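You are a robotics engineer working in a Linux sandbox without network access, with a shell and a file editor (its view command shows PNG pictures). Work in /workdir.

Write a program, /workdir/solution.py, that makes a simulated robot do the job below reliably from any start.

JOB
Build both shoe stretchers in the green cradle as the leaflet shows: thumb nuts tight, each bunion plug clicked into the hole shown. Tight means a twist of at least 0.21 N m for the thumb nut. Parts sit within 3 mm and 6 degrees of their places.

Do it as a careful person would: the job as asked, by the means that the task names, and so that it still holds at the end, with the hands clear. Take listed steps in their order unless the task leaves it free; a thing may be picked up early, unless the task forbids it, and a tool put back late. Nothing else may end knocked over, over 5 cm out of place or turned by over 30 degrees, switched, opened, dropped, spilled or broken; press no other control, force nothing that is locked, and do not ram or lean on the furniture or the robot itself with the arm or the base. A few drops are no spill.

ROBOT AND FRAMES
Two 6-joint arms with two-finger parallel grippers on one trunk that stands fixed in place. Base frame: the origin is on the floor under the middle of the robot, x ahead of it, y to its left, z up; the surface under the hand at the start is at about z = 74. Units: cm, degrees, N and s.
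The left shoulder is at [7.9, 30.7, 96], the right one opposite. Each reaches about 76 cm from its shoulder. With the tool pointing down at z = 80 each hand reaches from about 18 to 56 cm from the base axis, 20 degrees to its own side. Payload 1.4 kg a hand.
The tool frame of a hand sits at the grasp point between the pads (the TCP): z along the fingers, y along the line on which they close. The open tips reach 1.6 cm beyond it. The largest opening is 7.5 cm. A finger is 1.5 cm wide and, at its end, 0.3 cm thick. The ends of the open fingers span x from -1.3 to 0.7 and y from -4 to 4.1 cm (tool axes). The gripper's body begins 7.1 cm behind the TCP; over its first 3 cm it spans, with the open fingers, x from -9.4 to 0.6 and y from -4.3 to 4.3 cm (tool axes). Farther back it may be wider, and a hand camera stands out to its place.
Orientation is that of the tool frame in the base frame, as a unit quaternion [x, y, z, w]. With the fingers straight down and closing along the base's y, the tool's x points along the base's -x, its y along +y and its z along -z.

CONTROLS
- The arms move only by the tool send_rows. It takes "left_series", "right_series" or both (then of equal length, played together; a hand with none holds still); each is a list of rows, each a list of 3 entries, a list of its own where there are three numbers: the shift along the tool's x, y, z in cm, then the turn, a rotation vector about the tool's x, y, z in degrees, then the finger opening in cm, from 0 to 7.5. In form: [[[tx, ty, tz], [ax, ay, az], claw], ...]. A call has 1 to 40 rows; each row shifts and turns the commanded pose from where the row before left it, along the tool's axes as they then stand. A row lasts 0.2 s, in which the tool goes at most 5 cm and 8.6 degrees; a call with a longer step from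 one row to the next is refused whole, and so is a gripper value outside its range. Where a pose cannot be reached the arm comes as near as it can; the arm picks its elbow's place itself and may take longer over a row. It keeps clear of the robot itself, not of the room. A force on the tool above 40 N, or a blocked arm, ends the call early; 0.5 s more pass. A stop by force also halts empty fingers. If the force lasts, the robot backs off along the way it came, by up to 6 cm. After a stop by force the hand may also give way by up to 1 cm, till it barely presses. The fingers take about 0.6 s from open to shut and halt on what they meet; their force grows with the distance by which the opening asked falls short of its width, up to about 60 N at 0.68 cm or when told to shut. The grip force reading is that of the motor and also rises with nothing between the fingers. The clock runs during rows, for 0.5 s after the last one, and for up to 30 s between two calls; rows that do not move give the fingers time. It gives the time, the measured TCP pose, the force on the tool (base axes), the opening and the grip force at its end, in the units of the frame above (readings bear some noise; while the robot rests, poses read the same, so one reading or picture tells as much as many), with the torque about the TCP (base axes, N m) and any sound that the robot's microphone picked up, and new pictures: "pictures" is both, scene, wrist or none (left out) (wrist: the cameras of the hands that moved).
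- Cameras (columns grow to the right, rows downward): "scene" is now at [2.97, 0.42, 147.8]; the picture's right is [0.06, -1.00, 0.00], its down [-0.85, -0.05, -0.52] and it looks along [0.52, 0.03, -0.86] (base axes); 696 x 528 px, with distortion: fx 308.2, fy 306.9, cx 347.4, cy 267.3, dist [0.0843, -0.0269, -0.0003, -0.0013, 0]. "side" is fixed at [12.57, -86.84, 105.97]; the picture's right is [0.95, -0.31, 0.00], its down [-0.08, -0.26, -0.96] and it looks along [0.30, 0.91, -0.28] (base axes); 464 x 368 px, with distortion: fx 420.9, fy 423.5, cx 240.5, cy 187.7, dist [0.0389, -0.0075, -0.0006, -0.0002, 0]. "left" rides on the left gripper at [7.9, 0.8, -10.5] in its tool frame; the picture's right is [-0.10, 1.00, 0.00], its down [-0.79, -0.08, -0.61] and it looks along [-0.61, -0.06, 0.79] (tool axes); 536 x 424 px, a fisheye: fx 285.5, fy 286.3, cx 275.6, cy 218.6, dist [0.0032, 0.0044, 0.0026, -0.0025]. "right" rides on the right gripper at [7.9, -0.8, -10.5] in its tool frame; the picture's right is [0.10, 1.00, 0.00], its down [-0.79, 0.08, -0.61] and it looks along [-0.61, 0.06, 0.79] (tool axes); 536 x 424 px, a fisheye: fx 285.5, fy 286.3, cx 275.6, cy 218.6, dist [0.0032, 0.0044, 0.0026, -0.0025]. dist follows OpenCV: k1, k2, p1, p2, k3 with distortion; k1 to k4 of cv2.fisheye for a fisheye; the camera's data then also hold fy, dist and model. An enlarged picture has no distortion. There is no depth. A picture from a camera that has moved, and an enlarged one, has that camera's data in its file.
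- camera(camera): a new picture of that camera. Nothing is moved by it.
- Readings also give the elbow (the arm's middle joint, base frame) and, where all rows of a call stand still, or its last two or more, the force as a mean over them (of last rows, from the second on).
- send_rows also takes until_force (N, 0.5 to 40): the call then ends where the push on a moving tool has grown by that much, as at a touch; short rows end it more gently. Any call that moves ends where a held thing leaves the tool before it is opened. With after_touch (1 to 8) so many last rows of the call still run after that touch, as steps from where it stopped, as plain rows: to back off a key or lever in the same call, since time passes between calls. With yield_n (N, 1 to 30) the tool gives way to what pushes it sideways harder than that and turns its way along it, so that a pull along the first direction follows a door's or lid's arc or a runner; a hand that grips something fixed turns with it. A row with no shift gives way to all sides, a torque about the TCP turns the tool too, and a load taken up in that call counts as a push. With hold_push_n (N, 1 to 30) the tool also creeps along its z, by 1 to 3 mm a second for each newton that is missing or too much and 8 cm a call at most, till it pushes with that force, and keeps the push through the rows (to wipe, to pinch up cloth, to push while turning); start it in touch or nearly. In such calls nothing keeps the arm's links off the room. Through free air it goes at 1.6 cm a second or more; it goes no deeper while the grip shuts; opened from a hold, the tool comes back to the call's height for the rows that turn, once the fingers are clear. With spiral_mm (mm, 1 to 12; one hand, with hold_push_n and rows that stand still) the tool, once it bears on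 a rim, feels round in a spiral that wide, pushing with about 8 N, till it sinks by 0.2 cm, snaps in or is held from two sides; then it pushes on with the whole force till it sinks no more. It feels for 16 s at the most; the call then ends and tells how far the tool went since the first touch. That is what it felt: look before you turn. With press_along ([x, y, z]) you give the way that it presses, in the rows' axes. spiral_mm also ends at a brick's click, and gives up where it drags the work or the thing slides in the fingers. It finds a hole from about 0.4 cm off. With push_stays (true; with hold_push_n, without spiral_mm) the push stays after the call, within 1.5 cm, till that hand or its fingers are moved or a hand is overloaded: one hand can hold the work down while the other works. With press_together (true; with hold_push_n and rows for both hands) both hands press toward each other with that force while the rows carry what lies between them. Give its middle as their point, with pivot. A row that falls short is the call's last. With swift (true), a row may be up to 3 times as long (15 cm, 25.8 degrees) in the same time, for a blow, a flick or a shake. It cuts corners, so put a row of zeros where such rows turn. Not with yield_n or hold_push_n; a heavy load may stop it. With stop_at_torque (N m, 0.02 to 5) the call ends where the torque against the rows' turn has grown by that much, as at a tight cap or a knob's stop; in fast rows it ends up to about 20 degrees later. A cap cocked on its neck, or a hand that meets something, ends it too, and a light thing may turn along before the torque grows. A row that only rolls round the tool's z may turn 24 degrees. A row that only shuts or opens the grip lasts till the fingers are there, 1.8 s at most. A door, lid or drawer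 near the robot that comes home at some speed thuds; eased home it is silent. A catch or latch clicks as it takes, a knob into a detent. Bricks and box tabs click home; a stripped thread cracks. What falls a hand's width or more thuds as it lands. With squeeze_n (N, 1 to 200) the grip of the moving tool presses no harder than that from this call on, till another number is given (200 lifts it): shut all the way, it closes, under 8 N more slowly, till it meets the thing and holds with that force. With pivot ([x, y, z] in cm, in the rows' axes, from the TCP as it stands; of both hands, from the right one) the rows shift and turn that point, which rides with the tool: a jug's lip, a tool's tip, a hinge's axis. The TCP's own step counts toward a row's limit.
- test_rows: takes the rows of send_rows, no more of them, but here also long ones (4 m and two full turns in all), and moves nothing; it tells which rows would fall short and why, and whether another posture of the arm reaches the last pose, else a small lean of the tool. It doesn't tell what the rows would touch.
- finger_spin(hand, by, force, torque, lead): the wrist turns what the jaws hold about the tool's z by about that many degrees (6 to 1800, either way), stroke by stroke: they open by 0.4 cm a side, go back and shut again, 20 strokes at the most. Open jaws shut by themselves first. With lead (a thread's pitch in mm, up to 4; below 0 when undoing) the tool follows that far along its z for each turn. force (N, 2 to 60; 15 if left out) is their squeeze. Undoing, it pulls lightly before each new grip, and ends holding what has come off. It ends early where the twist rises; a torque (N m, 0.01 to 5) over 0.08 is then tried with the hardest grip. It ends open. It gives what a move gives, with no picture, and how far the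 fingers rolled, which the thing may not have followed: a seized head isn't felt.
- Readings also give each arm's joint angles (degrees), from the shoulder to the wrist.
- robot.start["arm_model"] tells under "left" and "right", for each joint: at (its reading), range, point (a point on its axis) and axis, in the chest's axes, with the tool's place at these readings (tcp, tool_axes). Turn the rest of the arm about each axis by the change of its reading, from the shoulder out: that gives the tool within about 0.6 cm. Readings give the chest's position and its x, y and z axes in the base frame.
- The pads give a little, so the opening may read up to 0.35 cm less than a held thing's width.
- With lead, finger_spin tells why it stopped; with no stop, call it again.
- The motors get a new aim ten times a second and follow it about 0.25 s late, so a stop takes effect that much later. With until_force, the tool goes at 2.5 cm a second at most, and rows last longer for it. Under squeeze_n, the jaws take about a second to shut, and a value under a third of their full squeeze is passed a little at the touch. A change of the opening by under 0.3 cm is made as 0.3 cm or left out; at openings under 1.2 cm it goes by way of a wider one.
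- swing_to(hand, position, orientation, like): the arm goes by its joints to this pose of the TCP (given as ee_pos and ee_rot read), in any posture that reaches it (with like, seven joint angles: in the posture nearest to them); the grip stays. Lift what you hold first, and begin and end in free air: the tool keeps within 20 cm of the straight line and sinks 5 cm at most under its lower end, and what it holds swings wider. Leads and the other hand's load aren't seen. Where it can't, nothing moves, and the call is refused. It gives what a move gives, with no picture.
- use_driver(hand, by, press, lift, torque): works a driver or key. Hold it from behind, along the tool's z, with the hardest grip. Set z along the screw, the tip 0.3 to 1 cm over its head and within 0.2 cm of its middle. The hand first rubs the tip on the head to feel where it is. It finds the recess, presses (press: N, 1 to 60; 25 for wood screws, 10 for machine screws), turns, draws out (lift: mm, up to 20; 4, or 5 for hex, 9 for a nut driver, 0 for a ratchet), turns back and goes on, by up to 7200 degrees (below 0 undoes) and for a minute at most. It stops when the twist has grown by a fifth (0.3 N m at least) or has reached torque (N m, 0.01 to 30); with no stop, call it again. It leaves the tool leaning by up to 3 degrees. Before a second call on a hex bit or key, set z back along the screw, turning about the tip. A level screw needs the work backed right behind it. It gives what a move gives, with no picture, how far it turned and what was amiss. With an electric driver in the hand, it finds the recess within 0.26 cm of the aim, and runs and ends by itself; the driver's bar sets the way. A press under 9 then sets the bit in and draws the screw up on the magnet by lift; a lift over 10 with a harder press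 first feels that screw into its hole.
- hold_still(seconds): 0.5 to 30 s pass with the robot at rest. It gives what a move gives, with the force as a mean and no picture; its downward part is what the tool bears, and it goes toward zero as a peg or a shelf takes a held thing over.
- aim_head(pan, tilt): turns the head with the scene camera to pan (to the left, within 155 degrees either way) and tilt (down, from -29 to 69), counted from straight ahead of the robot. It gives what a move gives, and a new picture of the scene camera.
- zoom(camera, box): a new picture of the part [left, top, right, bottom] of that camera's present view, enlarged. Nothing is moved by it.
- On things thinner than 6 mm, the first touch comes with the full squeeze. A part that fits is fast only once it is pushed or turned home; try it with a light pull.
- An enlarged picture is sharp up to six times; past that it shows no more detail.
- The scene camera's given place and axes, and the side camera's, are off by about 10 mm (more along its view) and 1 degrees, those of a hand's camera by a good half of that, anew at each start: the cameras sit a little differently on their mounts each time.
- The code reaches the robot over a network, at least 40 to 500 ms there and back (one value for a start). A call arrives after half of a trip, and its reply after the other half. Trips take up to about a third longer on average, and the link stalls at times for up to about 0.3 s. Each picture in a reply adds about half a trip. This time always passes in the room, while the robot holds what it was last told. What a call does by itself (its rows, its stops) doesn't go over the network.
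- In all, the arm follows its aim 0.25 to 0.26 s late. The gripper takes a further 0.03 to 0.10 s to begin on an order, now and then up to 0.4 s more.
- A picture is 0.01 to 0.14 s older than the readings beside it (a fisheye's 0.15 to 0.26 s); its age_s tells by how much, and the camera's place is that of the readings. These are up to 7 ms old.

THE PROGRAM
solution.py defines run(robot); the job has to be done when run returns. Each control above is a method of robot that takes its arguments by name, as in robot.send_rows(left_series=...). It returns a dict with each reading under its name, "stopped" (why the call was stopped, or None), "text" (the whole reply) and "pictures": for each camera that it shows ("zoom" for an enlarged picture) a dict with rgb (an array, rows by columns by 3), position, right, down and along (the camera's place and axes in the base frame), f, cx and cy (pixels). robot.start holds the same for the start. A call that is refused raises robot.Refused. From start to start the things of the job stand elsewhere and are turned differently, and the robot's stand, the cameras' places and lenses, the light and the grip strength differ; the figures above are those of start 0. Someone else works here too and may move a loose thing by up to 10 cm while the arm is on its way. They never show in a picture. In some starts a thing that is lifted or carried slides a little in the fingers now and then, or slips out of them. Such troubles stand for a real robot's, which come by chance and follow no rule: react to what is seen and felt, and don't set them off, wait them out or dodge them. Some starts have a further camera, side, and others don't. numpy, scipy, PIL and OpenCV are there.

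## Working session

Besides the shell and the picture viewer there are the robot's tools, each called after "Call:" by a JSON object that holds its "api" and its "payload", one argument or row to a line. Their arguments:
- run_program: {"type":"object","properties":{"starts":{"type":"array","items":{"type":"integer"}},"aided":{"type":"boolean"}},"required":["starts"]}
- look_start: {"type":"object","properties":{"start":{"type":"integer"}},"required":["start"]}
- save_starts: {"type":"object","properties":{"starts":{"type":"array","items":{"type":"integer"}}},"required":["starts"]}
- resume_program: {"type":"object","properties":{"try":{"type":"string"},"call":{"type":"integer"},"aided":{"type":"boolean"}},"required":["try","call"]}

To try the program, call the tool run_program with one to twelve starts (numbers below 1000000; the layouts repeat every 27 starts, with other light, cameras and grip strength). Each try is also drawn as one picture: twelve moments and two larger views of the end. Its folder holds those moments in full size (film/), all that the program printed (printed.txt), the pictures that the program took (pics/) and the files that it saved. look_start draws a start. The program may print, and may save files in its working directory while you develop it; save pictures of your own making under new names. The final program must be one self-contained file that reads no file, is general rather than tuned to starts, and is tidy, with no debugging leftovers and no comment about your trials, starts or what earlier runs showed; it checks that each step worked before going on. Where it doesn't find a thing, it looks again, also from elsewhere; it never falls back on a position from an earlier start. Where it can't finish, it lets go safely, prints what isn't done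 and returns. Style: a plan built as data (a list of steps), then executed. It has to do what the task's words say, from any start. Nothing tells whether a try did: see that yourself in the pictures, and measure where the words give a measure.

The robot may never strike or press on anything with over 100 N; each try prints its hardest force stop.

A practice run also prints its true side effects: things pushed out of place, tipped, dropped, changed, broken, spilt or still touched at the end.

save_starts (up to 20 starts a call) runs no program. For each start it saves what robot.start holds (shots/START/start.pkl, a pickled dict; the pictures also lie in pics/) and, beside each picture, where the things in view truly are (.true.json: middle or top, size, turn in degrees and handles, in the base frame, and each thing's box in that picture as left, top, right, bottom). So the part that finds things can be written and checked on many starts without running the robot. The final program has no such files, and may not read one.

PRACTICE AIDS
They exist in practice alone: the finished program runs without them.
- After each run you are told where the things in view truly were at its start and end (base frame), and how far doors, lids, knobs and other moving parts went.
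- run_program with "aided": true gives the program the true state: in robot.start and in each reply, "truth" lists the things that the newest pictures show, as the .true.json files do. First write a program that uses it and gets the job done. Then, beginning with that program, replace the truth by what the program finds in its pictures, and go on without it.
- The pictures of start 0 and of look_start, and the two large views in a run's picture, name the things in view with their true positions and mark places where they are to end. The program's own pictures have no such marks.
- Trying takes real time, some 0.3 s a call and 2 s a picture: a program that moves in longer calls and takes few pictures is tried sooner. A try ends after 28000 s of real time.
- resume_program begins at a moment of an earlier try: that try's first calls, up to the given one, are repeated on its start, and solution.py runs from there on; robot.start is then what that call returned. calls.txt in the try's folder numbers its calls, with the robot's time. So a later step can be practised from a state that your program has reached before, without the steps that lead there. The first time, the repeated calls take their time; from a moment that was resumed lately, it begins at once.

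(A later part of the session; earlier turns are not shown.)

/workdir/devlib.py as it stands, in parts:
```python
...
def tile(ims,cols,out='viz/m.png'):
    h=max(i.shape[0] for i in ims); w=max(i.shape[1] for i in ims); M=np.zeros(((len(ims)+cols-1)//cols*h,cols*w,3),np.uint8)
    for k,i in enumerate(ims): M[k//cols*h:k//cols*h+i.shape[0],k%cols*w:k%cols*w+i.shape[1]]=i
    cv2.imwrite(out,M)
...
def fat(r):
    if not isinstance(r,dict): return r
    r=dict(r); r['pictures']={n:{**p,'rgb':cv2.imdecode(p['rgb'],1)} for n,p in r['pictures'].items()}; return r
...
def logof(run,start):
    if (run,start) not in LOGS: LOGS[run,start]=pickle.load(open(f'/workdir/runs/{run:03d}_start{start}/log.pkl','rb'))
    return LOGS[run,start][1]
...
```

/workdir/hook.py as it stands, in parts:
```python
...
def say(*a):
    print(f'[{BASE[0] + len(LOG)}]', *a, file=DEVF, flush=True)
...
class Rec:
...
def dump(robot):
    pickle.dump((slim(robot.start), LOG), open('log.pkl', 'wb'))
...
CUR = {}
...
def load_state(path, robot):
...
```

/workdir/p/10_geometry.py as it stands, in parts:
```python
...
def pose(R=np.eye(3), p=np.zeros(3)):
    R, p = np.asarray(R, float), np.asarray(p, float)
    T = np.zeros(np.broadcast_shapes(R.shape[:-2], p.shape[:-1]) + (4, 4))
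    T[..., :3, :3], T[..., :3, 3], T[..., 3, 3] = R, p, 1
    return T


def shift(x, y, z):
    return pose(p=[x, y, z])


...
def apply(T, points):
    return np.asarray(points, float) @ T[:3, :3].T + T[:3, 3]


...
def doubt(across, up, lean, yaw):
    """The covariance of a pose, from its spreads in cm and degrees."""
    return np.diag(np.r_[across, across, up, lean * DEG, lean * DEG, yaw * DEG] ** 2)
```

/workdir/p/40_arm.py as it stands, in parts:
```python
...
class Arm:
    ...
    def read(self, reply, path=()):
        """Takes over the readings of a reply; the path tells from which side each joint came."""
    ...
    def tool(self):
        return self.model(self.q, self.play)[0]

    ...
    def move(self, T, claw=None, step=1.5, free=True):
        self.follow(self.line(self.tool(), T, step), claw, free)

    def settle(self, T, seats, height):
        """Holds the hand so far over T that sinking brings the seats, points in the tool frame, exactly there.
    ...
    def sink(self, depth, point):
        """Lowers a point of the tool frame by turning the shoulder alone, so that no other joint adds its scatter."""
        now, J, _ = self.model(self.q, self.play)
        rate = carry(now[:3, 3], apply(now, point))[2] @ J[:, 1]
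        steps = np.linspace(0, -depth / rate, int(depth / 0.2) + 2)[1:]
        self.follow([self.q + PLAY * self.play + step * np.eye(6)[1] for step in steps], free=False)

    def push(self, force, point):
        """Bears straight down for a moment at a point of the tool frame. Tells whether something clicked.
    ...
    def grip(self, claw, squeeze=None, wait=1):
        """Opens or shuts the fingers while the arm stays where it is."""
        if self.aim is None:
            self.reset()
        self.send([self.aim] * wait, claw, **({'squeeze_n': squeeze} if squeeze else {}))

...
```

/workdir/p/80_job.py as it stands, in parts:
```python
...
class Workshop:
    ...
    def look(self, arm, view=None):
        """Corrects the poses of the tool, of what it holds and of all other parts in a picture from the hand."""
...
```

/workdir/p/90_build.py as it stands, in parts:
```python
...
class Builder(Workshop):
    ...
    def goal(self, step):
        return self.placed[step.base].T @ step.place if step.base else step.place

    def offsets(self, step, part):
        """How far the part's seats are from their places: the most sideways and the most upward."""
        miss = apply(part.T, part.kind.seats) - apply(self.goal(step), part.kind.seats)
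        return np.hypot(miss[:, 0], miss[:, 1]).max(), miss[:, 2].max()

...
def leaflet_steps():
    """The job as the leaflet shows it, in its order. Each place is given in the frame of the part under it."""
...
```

```bash
cd /workdir && grep -E "picked|^\[(417|41[0-9]|432)\]" runs/027_start0/dev.txt | cut -c1-200; python3 - <<'EOF'
exec(open('devlib.py').read())
L=logof(27,0); ims=[]
for n in (419,429,432):
    p=list(fat(L[n-364][2])['pictures'].values())[0]['rgb']
    ims.append(cv2.resize(p[130:330,190:390,::-1],None,fx=2.2,fy=2.2,interpolation=cv2.INTER_CUBIC))
tile(ims,3)
print([l for l in L[428-364][2]['text'].split('\n') if not l.startswith(('right','chest'))])
EOF
```

```text
[378] picked width 2.23 vs plan [-0.17 -0.03 -0.09  0.32  1.31 -0.22]
[415]   settle 8 moves; seats [ 0.1  -0.05  0.48] bend 70
[416]   SINK 1.58 -> None [-0.24 -0.04 -0.86  0.    0.86  0.09] [-1.9, 0.8, 2.8]
[417]   look l corr [ 0.06  0.16  0.04  0.02 -0.01  0.11] b 0.36/356 held m 0.77/33 vs grasp [ 0.02 -0.01  0.01 -0.02 -0.07  0.01] miss [-0.12  0.05  0.45  0.47  0.2  -0.  ]
[418]   PUSH 4 -> False [ 0.11 -0.06 -0.02 -0.05 -0.01  0.02] [-0.3, -0.8, 3.0]
[419]   look l corr [-0.01  0.02  0.02 -0.01  0.    0.04] b 0.35/364 held m 0.76/33 vs grasp [ 0.02 -0.02  0.01 -0.02 -0.09  0.01]
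[432]   look l corr [-0.03 -0.09  0.03 -0.03 -0.04 -0.13] b 0.72/171 
[432] let go large bunion p [8.82 8.36 5.07] tilt   2.2 yaw    4.8 m 0.80 n 46 [0.02 0.09]
[432] ===== small bunion plug in the left beech toe half
[449] picked width 1.51 vs plan [-0.33  0.03  0.56  0.   -2.24 -1.22]
['clock: 661.5', 'left_ee_pos: [58.78, 11.86, 82.45]', 'left_ee_rot: [0.003, 0.935, -0.007, 0.355]', 'left_ft_force: [-7.5, 3.8, 3.2]', 'left_wrist_torque: [-0.02, 0.0, 0.02]', 'left_gripper_width: 2.19', 'left_finger_force: 22.0', 'left_joint angles: [21.7, 45.9, 0.0, 83.5, 10.9, 103.4, 16.4]', 'left_elbow: [25.51, 22.3, 114.39]', "left joints allow a turn about the tool's z of: [130.0, -100.0]", 'head pan, tilt: [5.1, 56.1]']
```

View /workdir/viz/m.png

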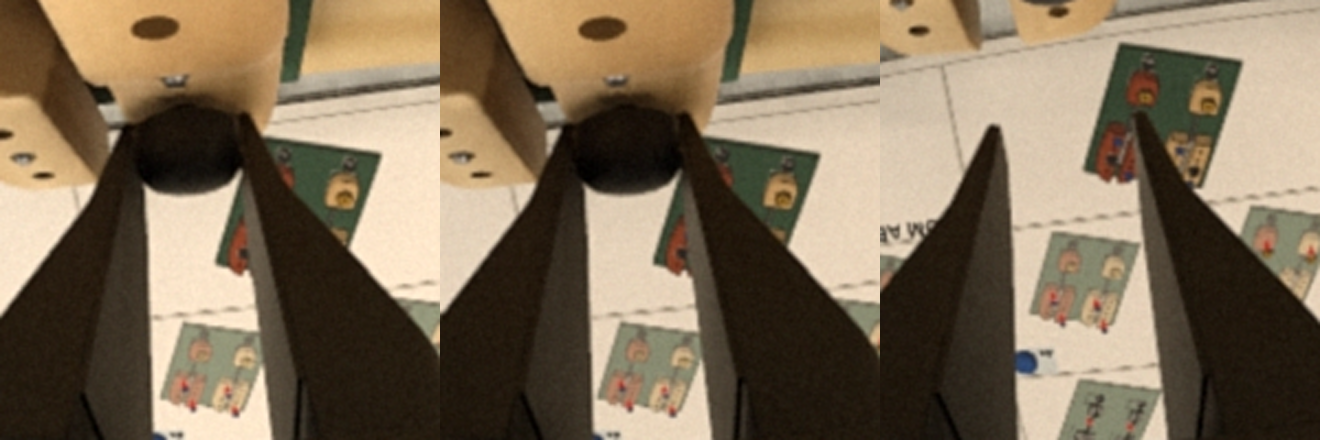

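```bash
cd /workdir && ls runs/027_start0/st && cat > e10.py <<'EOF'
def run(robot):
    robot = Rec(robot)
    try:
        steps = leaflet_steps(); b = load_state('/workdir/runs/027_start0/st/419.pkl', robot); BASE[0] = 432
        step = CUR['step'] = steps[14]; arm = b.arms[0]; part = arm.held; arm.held = None
        arm.read(robot.start); arm.aim = None; arm.claw = arm.width; part.T = b.goal(step); part.cov = doubt(.03, .2, 0, 0)
        T = arm.tool(); tip = np.array([0.6, 0, 1.6]); top = apply(part.T, (0, 0, 1.4))
        T = pose(T[:3, :3], top - T[:3, :3] @ tip)
        arm.grip(0, 25, 3); b.look(arm)
        arm.move(shift(0, 0, .8) @ T, step=.5); b.look(arm); arm.settle(T, tip[None], .45); b.look(arm)
        say('NOTE before', np.array(b.offsets(step, part)), apply(arm.tool(), tip) - top)
        arm.sink(1., tip); b.look(arm); say('NOTE touch', np.array(b.offsets(step, part)), apply(arm.tool(), tip) - top)
        for f in (4, 8, 12, 16, 20, 25, 30):
            c = arm.push(f, tip); part.cov = doubt(.03, .2, 0, 0); b.look(arm); say('NOTE', f, c, np.array(b.offsets(step, part)), apply(arm.tool(), tip) - top)
            if c: break
        arm.move(shift(0, 0, 2) @ arm.tool(), free=False)
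        say('END')
    except Exception:
        say(traceback.format_exc()); print(traceback.format_exc()[-300:])
    dump(robot)
EOF
./mk e10.py
```

```text
419.pkl
```

Call:
{"api": "resume_program", "payload": {
  "try": "027_start0",
  "call": 432
}}

```text
start 0: the program ran to its end; ended at 713 s after 32 calls; force stops 0; side effects: none; picture: runs/028_start0/film.png
truly, at the start (base frame, cm): stretcher spindle middle [50.0, 23.0, 78.1], turned 0.0 degrees; left beech toe half middle [58.1, 38.9, 76.7], turned 0.0 degrees; right beech toe half middle [58.1, 31.2, 76.7], turned 0.0 degrees; beech heel block middle [37.1, 31.6, 76.3], turned 113.0 degrees; stretcher spindle middle [50.0, -14.0, 78.1], turned 0.0 degrees; left cedar toe half middle [58.1, -22.1, 76.7], turned 0.0 degrees; right cedar toe half middle [58.1, -29.8, 76.7], turned 0.0 degrees; cedar heel block middle [44.9, -28.2, 76.3], turned 180.0 degrees; thumb nut middle [57.6, 47.8, 75.8], turned -92.0 degrees; thumb nut middle [31.5, -32.1, 75.0], turned -165.0 degrees; small bunion plug middle [70.6, 27.5, 75.1], turned -8.0 degrees; small bunion plug middle [37.9, 46.9, 75.7], turned -17.0 degrees; small bunion plug middle [46.7, -40.8, 74.8], turned -131.0 degrees; small bunion plug middle [35.6, -41.0, 74.8], turned -109.0 degrees; large bunion plug middle [41.3, 41.4, 76.0], turned -60.0 degrees; large bunion plug middle [37.2, -34.3, 76.0], turned 93.0 degrees
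truly, at the end (base frame, cm): stretcher spindle middle [49.0, 10.7, 79.5], turned 0.0 degrees; left beech toe half middle [59.1, 13.3, 78.7], turned -1.0 degrees; right beech toe half middle [59.1, 8.2, 78.7], turned 0.0 degrees; beech heel block middle [41.2, 10.7, 79.9], turned 0.0 degrees; stretcher spindle middle [48.9, -1.6, 79.5], turned 0.0 degrees; left cedar toe half middle [59.1, 0.9, 78.7], turned 0.0 degrees; right cedar toe half middle [59.1, -4.2, 78.7], turned 0.0 degrees; cedar heel block middle [41.2, -1.7, 79.9], turned 0.0 degrees; thumb nut middle [41.0, -1.6, 82.8], turned 109.0 degrees; thumb nut middle [41.1, 10.7, 82.8], turned 177.0 degrees; small bunion plug middle [70.6, 27.5, 75.1], turned -8.0 degrees; small bunion plug middle [37.9, 46.9, 75.7], turned -17.0 degrees; small bunion plug middle [46.7, -40.8, 74.8], turned -131.0 degrees; small bunion plug middle [35.6, -41.0, 74.8], turned -109.0 degrees; large bunion plug middle [59.2, 12.9, 79.8], turned -163.0 degrees; large bunion plug middle [37.2, -34.3, 76.0], turned 93.0 degrees
```

```bash
cd /workdir && ./sm 028_start0 170
```

```text
s8 [446] NOTE before [0.03 0.11] [0.12 0.01 0.41]
[447]   SINK 1.0 -> None [ 0.01 -0.06 -0.05 -0.26 -0.06  0.5 ] [-4.9, 2.6, 3.5]
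[448] NOTE touch [0.05 0.1 ] [0.16 0.01 0.39]
[449]   PUSH 4 -> False [ 0.04  0.   -0.01  0.08  0.01  0.07] [-5.6, 3.2, 3.8]
[450] NOTE 4 False [0.06 0.11] [0.19 0.03 0.39]
[451]   PUSH 8 -> False [ 0.01 -0.   -0.01  0.02  0.06  0.11] [-4.8, 1.4, 3.9]
[452] NOTE 8 False [0.06 0.11] [0.2  0.04 0.38]
[453]   PUSH 12 -> False [ 0.04  0.02  0.03  0.09 -0.06  0.06] [-7.3, 1.7, 2.9]
[454] NOTE 12 False [0.07 0.1 ] [0.22 0.04 0.39]
[455] TEXT send_rows heard: snap
[455]   PUSH 16 -> False [-0.03  0.02 -0.17  0.08  0.15  0.01] [0.0, -0.7, 5.7]
[456] NOTE 16 False [ 0.08 -0.01] [0.19 0.04 0.26]
[457]   PUSH 20 -> False [0.02 0.   0.03 0.04 0.   0.03] [-1.1, 0.9, 6.1]
[458] NOTE 20 False [ 0.07 -0.09] [0.19 0.04 0.26]
[459]   PUSH 25 -> False [-0.    0.02 -0.03 -0.    0.02  0.02] [-4.8, 1.2, 4.9]
[460] NOTE 25 False [ 0.07 -0.1 ] [0.2  0.04 0.26]
[461] stopped send_rows stopped in row 10 (left hand): the arm was blocked (hand on something outside); the commanded pose is now the measured one
[461] TEXT send_rows stops so far: 1
[461]   PUSH 30 -> False [ 0.49 -0.19 -0.23 -0.62 -1.68  0.06] [-5.6, 2.6, 1.8]
[462] NOTE 30 False [ 0.07 -0.1 ] [ 0.82 -0.14  0.4 ]
[463] TEXT swing_to stops so far: 1
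[464] TEXT send_rows stops so far: 1
```

View /workdir/runs/028_start0/v/0450.jpg

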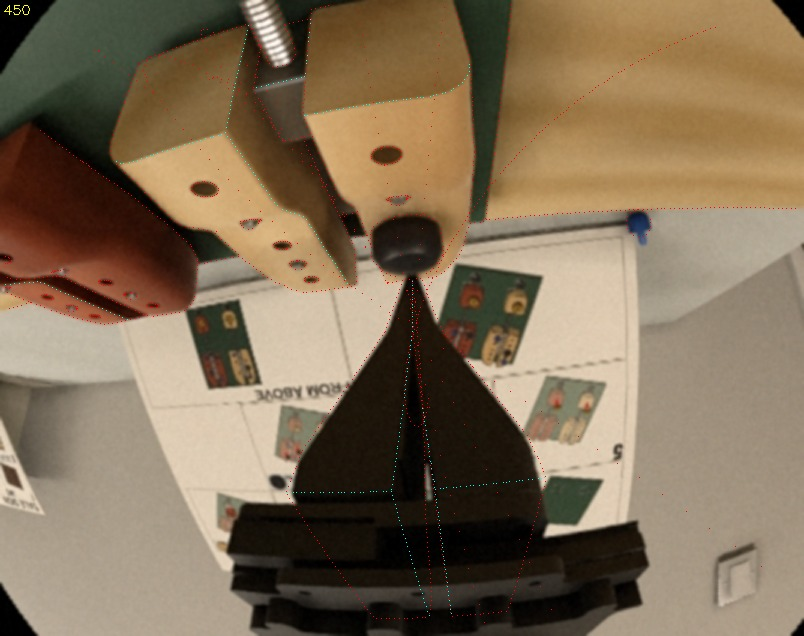

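```bash
cd /workdir && python3 - <<'EOF'
import cv2,numpy as np
ims=[cv2.resize(cv2.imread(f'runs/028_start0/v/{n:04d}.jpg')[200:320,360:460],None,fx=5,fy=5,interpolation=cv2.INTER_CUBIC) for n in (450,460)]
cv2.imwrite('viz/m.png',(255*(np.hstack(ims)/255)**.6).astype(np.uint8))
EOF
```

```text
(no output)
```

View /workdir/viz/m.png

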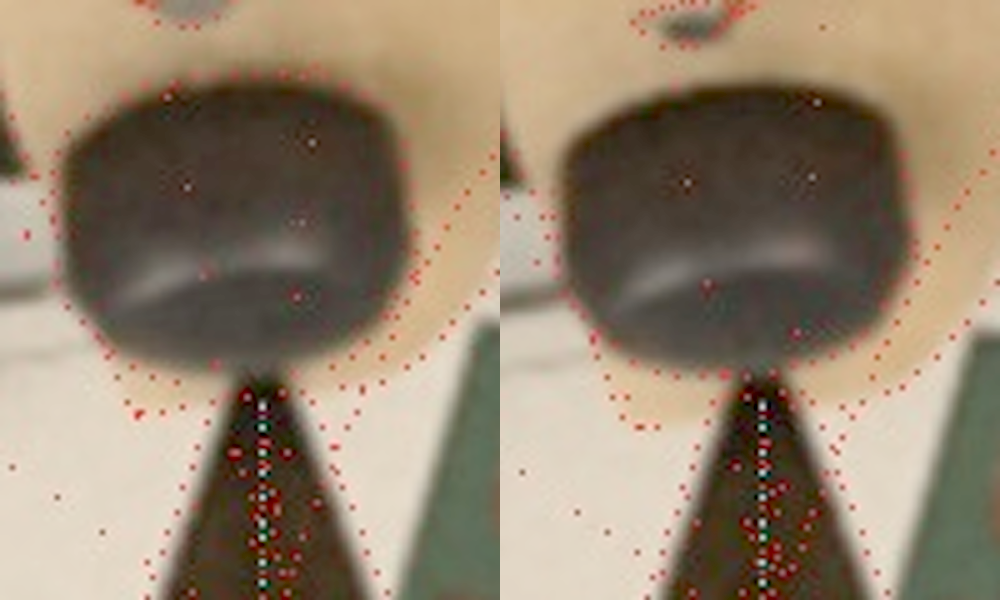

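```bash
cd /workdir && ls && wc -l p/*.py hook.py devlib.py && cat p/10_geometry.py p/20_shapes.py
```

```text
G.json
T0.pkl
Ts.pkl
a1.py
a2.pkl
a2.py
a3.py
aims10.pkl
b1.py
b2.py
b3.py
b4.py
b5.py
c1.py
dev.py
dev.txt
devlib.py
e1.py
e10.py
e2.py
e3.py
e4.py
e5.py
e6.py
e7.py
e8.py
e9.py
ex.py
exp1.py
exp2.py
exp3.py
exp4.py
g1.py
g2.py
g3.py
g4.py
g5.py
geo.py
hook.py
lst.py
mk
mont.py
mounts.pkl
p
pics
rj.py
runs
shots
sm
solution.py
src
start0
t1.py
t10.py
t11.py
t12.py
t2.py
t3.py
t4.py
t5.py
t6.py
t7.py
t8.py
t9.py
things.pkl
viz
zooms.pkl
   87 p/10_geometry.py
  179 p/20_shapes.py
  219 p/30_vision.py
  308 p/40_arm.py
  102 p/50_kinds.py
  289 p/60_scene.py
  147 p/70_plan.py
  146 p/80_job.py
  159 p/90_build.py
  130 hook.py
   50 devlib.py
 1816 total
"""Builds the two shoe stretchers of the leaflet in the green cradle.

All poses are 4x4 matrices in the bench frame: its origin lies on the board under the middle of the
cradle, x points away from the robot and z up. Lengths are in cm. A twist is a small shift and
rotation vector, in bench axes, about the origin of the thing that it moves.
"""
from collections import Counter, namedtuple

import cv2
import numpy as np
from scipy.spatial import ConvexHull
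from scipy.spatial.transform import Rotation

DEG = np.pi / 180
X, Y, Z = np.eye(3)
RANDOM = np.random.default_rng(0)


class Trouble(Exception):
    """A move or a check did not work out."""


# ---------------------------------------------------------------------------------- geometry

def unit(v):
    return v / (np.linalg.norm(v, axis=-1, keepdims=True) + 1e-12)


def turn(vector):
    return Rotation.from_rotvec(vector).as_matrix()


def rotvec(R):
    return Rotation.from_matrix(R).as_rotvec()


def pose(R=np.eye(3), p=np.zeros(3)):
    R, p = np.asarray(R, float), np.asarray(p, float)
    T = np.zeros(np.broadcast_shapes(R.shape[:-2], p.shape[:-1]) + (4, 4))
    T[..., :3, :3], T[..., :3, 3], T[..., 3, 3] = R, p, 1
    return T


def shift(x, y, z):
    return pose(p=[x, y, z])


def inverse(T):
    R = np.swapaxes(T[..., :3, :3], -1, -2)
    return pose(R, -(R @ T[..., :3, 3:])[..., 0])


def apply(T, points):
    return np.asarray(points, float) @ T[:3, :3].T + T[:3, 3]


def nudge(T, twist):
    return pose(turn(twist[3:]) @ T[:3, :3], T[:3, 3] + twist[:3])


def between(A, B):
    """The twist that takes pose A to pose B."""
    return np.r_[B[:3, 3] - A[:3, 3], rotvec(B[:3, :3] @ A[:3, :3].T)]


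def carry(source, point):
    """The matrix that turns a twist about the point source into the same motion about another point."""
    A = np.eye(6)
    A[:3, 3:] = np.cross(point - source, np.eye(3))
    return A


def upright(direction):
    """The least rotation that makes this direction point straight up."""
    axis = np.cross(direction, Z)
    angle = np.arctan2(np.linalg.norm(axis), direction[2])
    return turn(angle * (unit(axis) if np.linalg.norm(axis) > 1e-6 else X))


def spins(step):
    return turn(np.arange(0, 360, step)[:, None] * DEG * Z)


def doubt(across, up, lean, yaw):
    """The covariance of a pose, from its spreads in cm and degrees."""
    return np.diag(np.r_[across, across, up, lean * DEG, lean * DEG, yaw * DEG] ** 2)


# ---------------------------------------------------------------------------------- shapes

DECK, TABLE, LANE = 1.4, -0.87, 6.2
TOE_HOLES = [(-5.04, 3.6), (-2.44, 3.1), (0.16, 2.68), (1.86, 2.68), (3.56, 2.68)]
HOLE_LINE = 0.48


class Shape:
    """The edges of a thing, to lay over pictures, and its convex pieces, which hide and obstruct."""

    def __init__(self, step=0.06):
        self.corners, self.edges, self.pieces, self.step = np.zeros((0, 3)), [], [], step

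    def loft(self, rings, material, splits=()):
        G = np.array(rings, float)
        count, n, first = len(G), G.shape[1], len(self.corners)
        self.corners = np.vstack([self.corners, G.reshape(-1, 3)])
        H = np.roll(G, -1, 1)
        normals, middles = unit(np.cross(H[1:] - G[:-1], G[1:] - H[:-1])), (G[1:] + G[:-1]) / 2
        normals *= np.sign((normals * (middles - middles.mean(1, keepdims=True))).sum())
        caps = [unit(np.cross(G[i], H[i]).sum(0)) for i in (0, -1)]
        caps = [np.tile(c * np.sign(c @ (G[i].mean(0) - G.mean((0, 1)))), (1, n, 1)) for c, i in zip(caps, (0, -1))]
        faces = np.concatenate([caps[0], normals, caps[1]])
        for i in range(count):
            for j in range(n):
                a = first + i * n
                self.edges.append((a + j, a + (j + 1) % n, faces[i, j], faces[i + 1, j], material, False))
                if i < count - 1:
                    self.edges.append((a + j, a + n + j, normals[i, j - 1], normals[i, j], material, False))
        cuts = [0, *splits, count - 1]
        self.pieces += [G[a:b + 1].reshape(-1, 3) for a, b in zip(cuts, cuts[1:])]
        return self

    def box(self, x0, x1, y0, y1, z0, z1, material):
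        return self.loft([[(x0, y0, z), (x1, y0, z), (x1, y1, z), (x0, y1, z)] for z in (z0, z1)], material)

    def turned(self, at, profile, material, axis=2, n=20):
        angles = np.arange(n) * 2 * np.pi / n
        circle = np.c_[np.cos(angles), np.sin(angles), np.zeros(n)] * 2 / (1 + np.cos(np.pi / n))
        return self.loft([at + np.roll(r * circle + h * Z, (axis + 1) % 3, 1) for r, h in profile], material)

    def patch(self, rim, facing):
        """A dark flat patch on the surface."""
        rim, first = np.array(rim, float), len(self.corners)
        self.corners = np.vstack([self.corners, rim])
        for j in range(len(rim)):
            k = (j + 1) % len(rim)
            self.edges.append((first + j, first + k, facing, unit(rim[j] + rim[k] - 2 * rim.mean(0)), 'hole', True))
        return self

    def hole(self, at, radius, slope=0., up=1.):
        angles = np.arange(16) * np.pi / 8
        rim = at + 1.01 * radius * np.c_[np.cos(angles), np.sin(angles), slope * np.cos(angles)]
        return self.patch(rim, up * unit(np.array([-slope, 0, 1.])))

    def done(self):
        a, b, face1, face2, material, flat = map(np.array, zip(*self.edges))
        along = self.corners[b] - self.corners[a]
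        counts = np.maximum(1, np.round(np.linalg.norm(along, axis=1) / self.step)).astype(int)
        counts[(face1 * face2).sum(1) > 0.99999] = 0
        e = np.repeat(np.arange(len(a)), counts)
        self.tangents = along[e] / counts[e, None]
        order = np.arange(len(e)) - np.repeat(np.cumsum(counts) - counts, counts) + 0.5
        self.points = self.corners[a[e]] + self.tangents * order[:, None]
        self.face1, self.face2, self.material, self.flat = face1[e], face2[e], material[e], flat[e]
        self.sharp = (self.face1 * self.face2).sum(1) < 0.5
        self.outward = np.where(self.flat[:, None], self.face2, self.face1 + self.face2)
        self.middle = (self.corners.min(0) + self.corners.max(0)) / 2
        self.radius = np.linalg.norm(self.corners - self.middle, axis=1).max()
        self.solids = []
        for piece in self.pieces:
            planes = ConvexHull(piece).equations
            planes = planes[np.unique(np.round(planes, 3), axis=0, return_index=True)[1]]
            centre = (piece.max(0) + piece.min(0)) / 2
            self.solids.append((planes, centre, np.linalg.norm(piece - centre, axis=1).max()))
        return self

    def hides(self, eye, points, grow):
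        """Which points have this shape between them and the eye, all in the shape's own frame."""
        hidden, rays = np.zeros(len(points), bool), points - eye
        squares = (rays * rays).sum(1)
        for planes, centre, radius in self.solids:
            nearest = eye + np.clip(rays @ (centre - eye) / squares, 0, 1)[:, None] * rays
            i = np.flatnonzero((((nearest - centre) ** 2).sum(1) < (radius + grow + 0.05) ** 2) & ~hidden)
            if len(i):
                rate = rays[i] @ planes[:, :3].T
                rate[np.abs(rate) < 1e-9] = 1e-9
                t = (grow - planes[:, :3] @ eye - planes[:, 3]) / rate
                hidden[i] = np.where(rate < 0, t, 0).max(1).clip(0) < np.where(rate > 0, t, 1).min(1).clip(None, 1)
        return hidden

    def distance(self, points):
        """A lower bound on the distance of each point from the shape, below zero inside it."""
        return np.min([(points @ planes[:, :3].T + planes[:, 3]).max(-1) for planes, _, _ in self.solids], 0)


def bench_shape():
    s = Shape(0.1).box(-15.4, 15.4, -11.93, 11.93, 0, DECK - 0.03, 'green')
    s.box(-17.86, 17.84, -43.85, 43.85, TABLE + 0.05, 0, 'board')
    for side in (1, -1):
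        y, foot = side * LANE, DECK - 0.03
        for k in (1, -1):
            s.box(5.03, 11., *sorted([y + k * 2.9, y + k * 3.32]), foot, DECK + 0.48, 'rail')
            s.box(-10.81, -6.09, *sorted([y + k * 1.91, y + k * 2.27]), foot, DECK + 0.55, 'rail')
            s.box(*sorted([-8.45 + k * 2., -8.45 + k * 2.36]), y - 1.91, y + 1.91, foot, DECK + 0.55, 'rail')
        s.box(-11.45, 11.45, side * 40.46 - 1.4, side * 40.46 + 1.4, 0, 1.31, 'rack')
        for x in (-9, -3, 3, 9):
            s.hole([x, side * 40.46, 1.31], 0.33)
    return s.done()


def leaflet_shape():
    """The sheet lies in its own xy plane, with x running up from its foot."""
    s = Shape(0.2).box(0, 30.1, -20.6, 20.6, -0.2, 0, 'rail')
    for rim in ([(8.13, -7.07), (8.13, -12.43), (1.13, -12.45), (1.13, -7.05)],
                [(24.97, 16.19), (24.01, 11.73), (18.95, 13.7), (20.11, 18.41)],
                [(9., 11.7), (7.4, 6.2), (1.4, 8.8), (3., 14.4)]):
        s.patch([(x, y, 0) for x, y in rim], Z)
    return s.done()


def spindle_shape():
    s = Shape().box(3.06, 11.95, -2.77, 2.77, 0, 0.6, 'metal').box(2.65, 4.7, -0.62, 0.62, 0, 2.3, 'metal')
    s.box(-10.27, -6.63, -1.75, 1.75, 0, 2.2, 'metal')
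    pins = [(x, k * 2.12, 0.6, top) for x, top in ((6.2, 3.8), (10.5, 3.4)) for k in (1, -1)]
    for x, y, foot, top in pins + [(-9.4, 0, 2.2, 6.4), (-7.3, 0, 2.2, 4.)]:
        s.turned([x, y, 0], [(0.29, foot), (0.29, top - 0.15), (0.2, top)], 'pin')
    s.turned(1.4 * Z, [(0.33, -13.), (0.33, 2.65)], 'rod', axis=0)
    return s.turned(1.4 * Z, [(0.78, -14.98), (1.24, -14.7), (1.24, -13.31), (0.78, -13.02)], 'black', axis=0).done()


def toe_shape(side, wood):
    rings = []
    for x, y, z in [(-6.65, 1.36, 3.6), (-3.65, 1.56, 3.6), (-1.43, 1.77, 2.68), (1.5, 1.77, 2.68),
                    (3.5, 1.6, 2.68), (5., 1.08, 2.68), (6., 0.36, 2.25), (6.65, -0.91, 1.83)]:
        r = 0.5 if x > 6.5 else 0.88
        bend = [(x, y - r + r * np.cos(a), z - r + r * np.sin(a)) for a in np.linspace(0, np.pi / 2, 5)]
        rings.append([(x, -1.8, 0), (x, y, 0), *bend, (x, -1.8, z)])
    s = Shape().loft(np.array(rings) * [1, side, 1], wood, splits=[2])
    for i, (x, z) in enumerate(TOE_HOLES):
        s.hole([x, -HOLE_LINE * side, z], 0.32, slope=-0.414 * (i == 1))
    return s.done()


def heel_shape(wood):
    rings, r = [], 0.52
    for d, z in [(0, 0)] + [(r - r * np.cos(a), 2.8 - r + r * np.sin(a)) for a in np.linspace(0, np.pi / 2, 4)]:
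        back = [(-0.49 - (2.6 - d) * np.cos(a), (2.69 - d) * np.sin(a), z) for a in np.linspace(-90, 90, 17) * DEG]
        rings.append([(3.21, d - 2.7, z), *back, (3.21, 2.7 - d, z)])
    return Shape().loft(rings, wood).hole([0, 0, 2.8], 0.34).hole([2.1, 0, 2.8], 0.34).done()


def nut_shape():
    s = Shape().turned([0, 0, 0], [(1.39, -0.36), (1.39, 0.74), (1.27, 0.9)], 'brass', n=32)
    s.turned([0, 0, 0], [(0.77, -0.9), (0.77, -0.36)], 'brass')
    return s.hole([0, 0, 0.9], 0.32).hole([0, 0, -0.9], 0.32, up=-1.).done()


def plug_shape(r, material):
    """The origin lies under the head, where the stem begins."""
    s = Shape(0.04).turned([0, 0, 0], [(r, 0), (r, 0.84), (0.72 * r, 1.26), (0.2 * r, 1.4)], material, n=28)
    return s.turned([0, 0, 0], [(0.17, -0.8), (0.26, -0.65), (0.26, 0)], material, n=14).done()


FINGER_RINGS = [(1.6, -0.22, 0.6, 0.03, 0.23), (1.5, -0.34, 0.7, 0, 0.29), (-1.05, -2.5, 0.7, 0, 0.73),
                (-3.6, -5.3, 0.7, 0.2, 1.78), (-4.8, -8.9, 0.7, 0.3, 2.28), (-5.8, -8.9, 0.7, 0.4, 2.45)]


def finger_shape(side):
    """In the tool's axes, with the pad at y = 0."""
    rings = [[(x0, y0, z), (x1, y0, z), (x1, y1, z), (x0, y1, z)] for z, x0, x1, y0, y1 in FINGER_RINGS]
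    return Shape().loft(np.array(rings) * [1, side, 1], 'finger', splits=[2, 3]).done()


BENCH, LEAFLET = bench_shape(), leaflet_shape()
FINGERS = {side: finger_shape(side) for side in (1, -1)}
PALM = Shape(0.5).box(-9.4, 0.8, -5.2, 5.2, -10., -5.8, 'finger').done()
```

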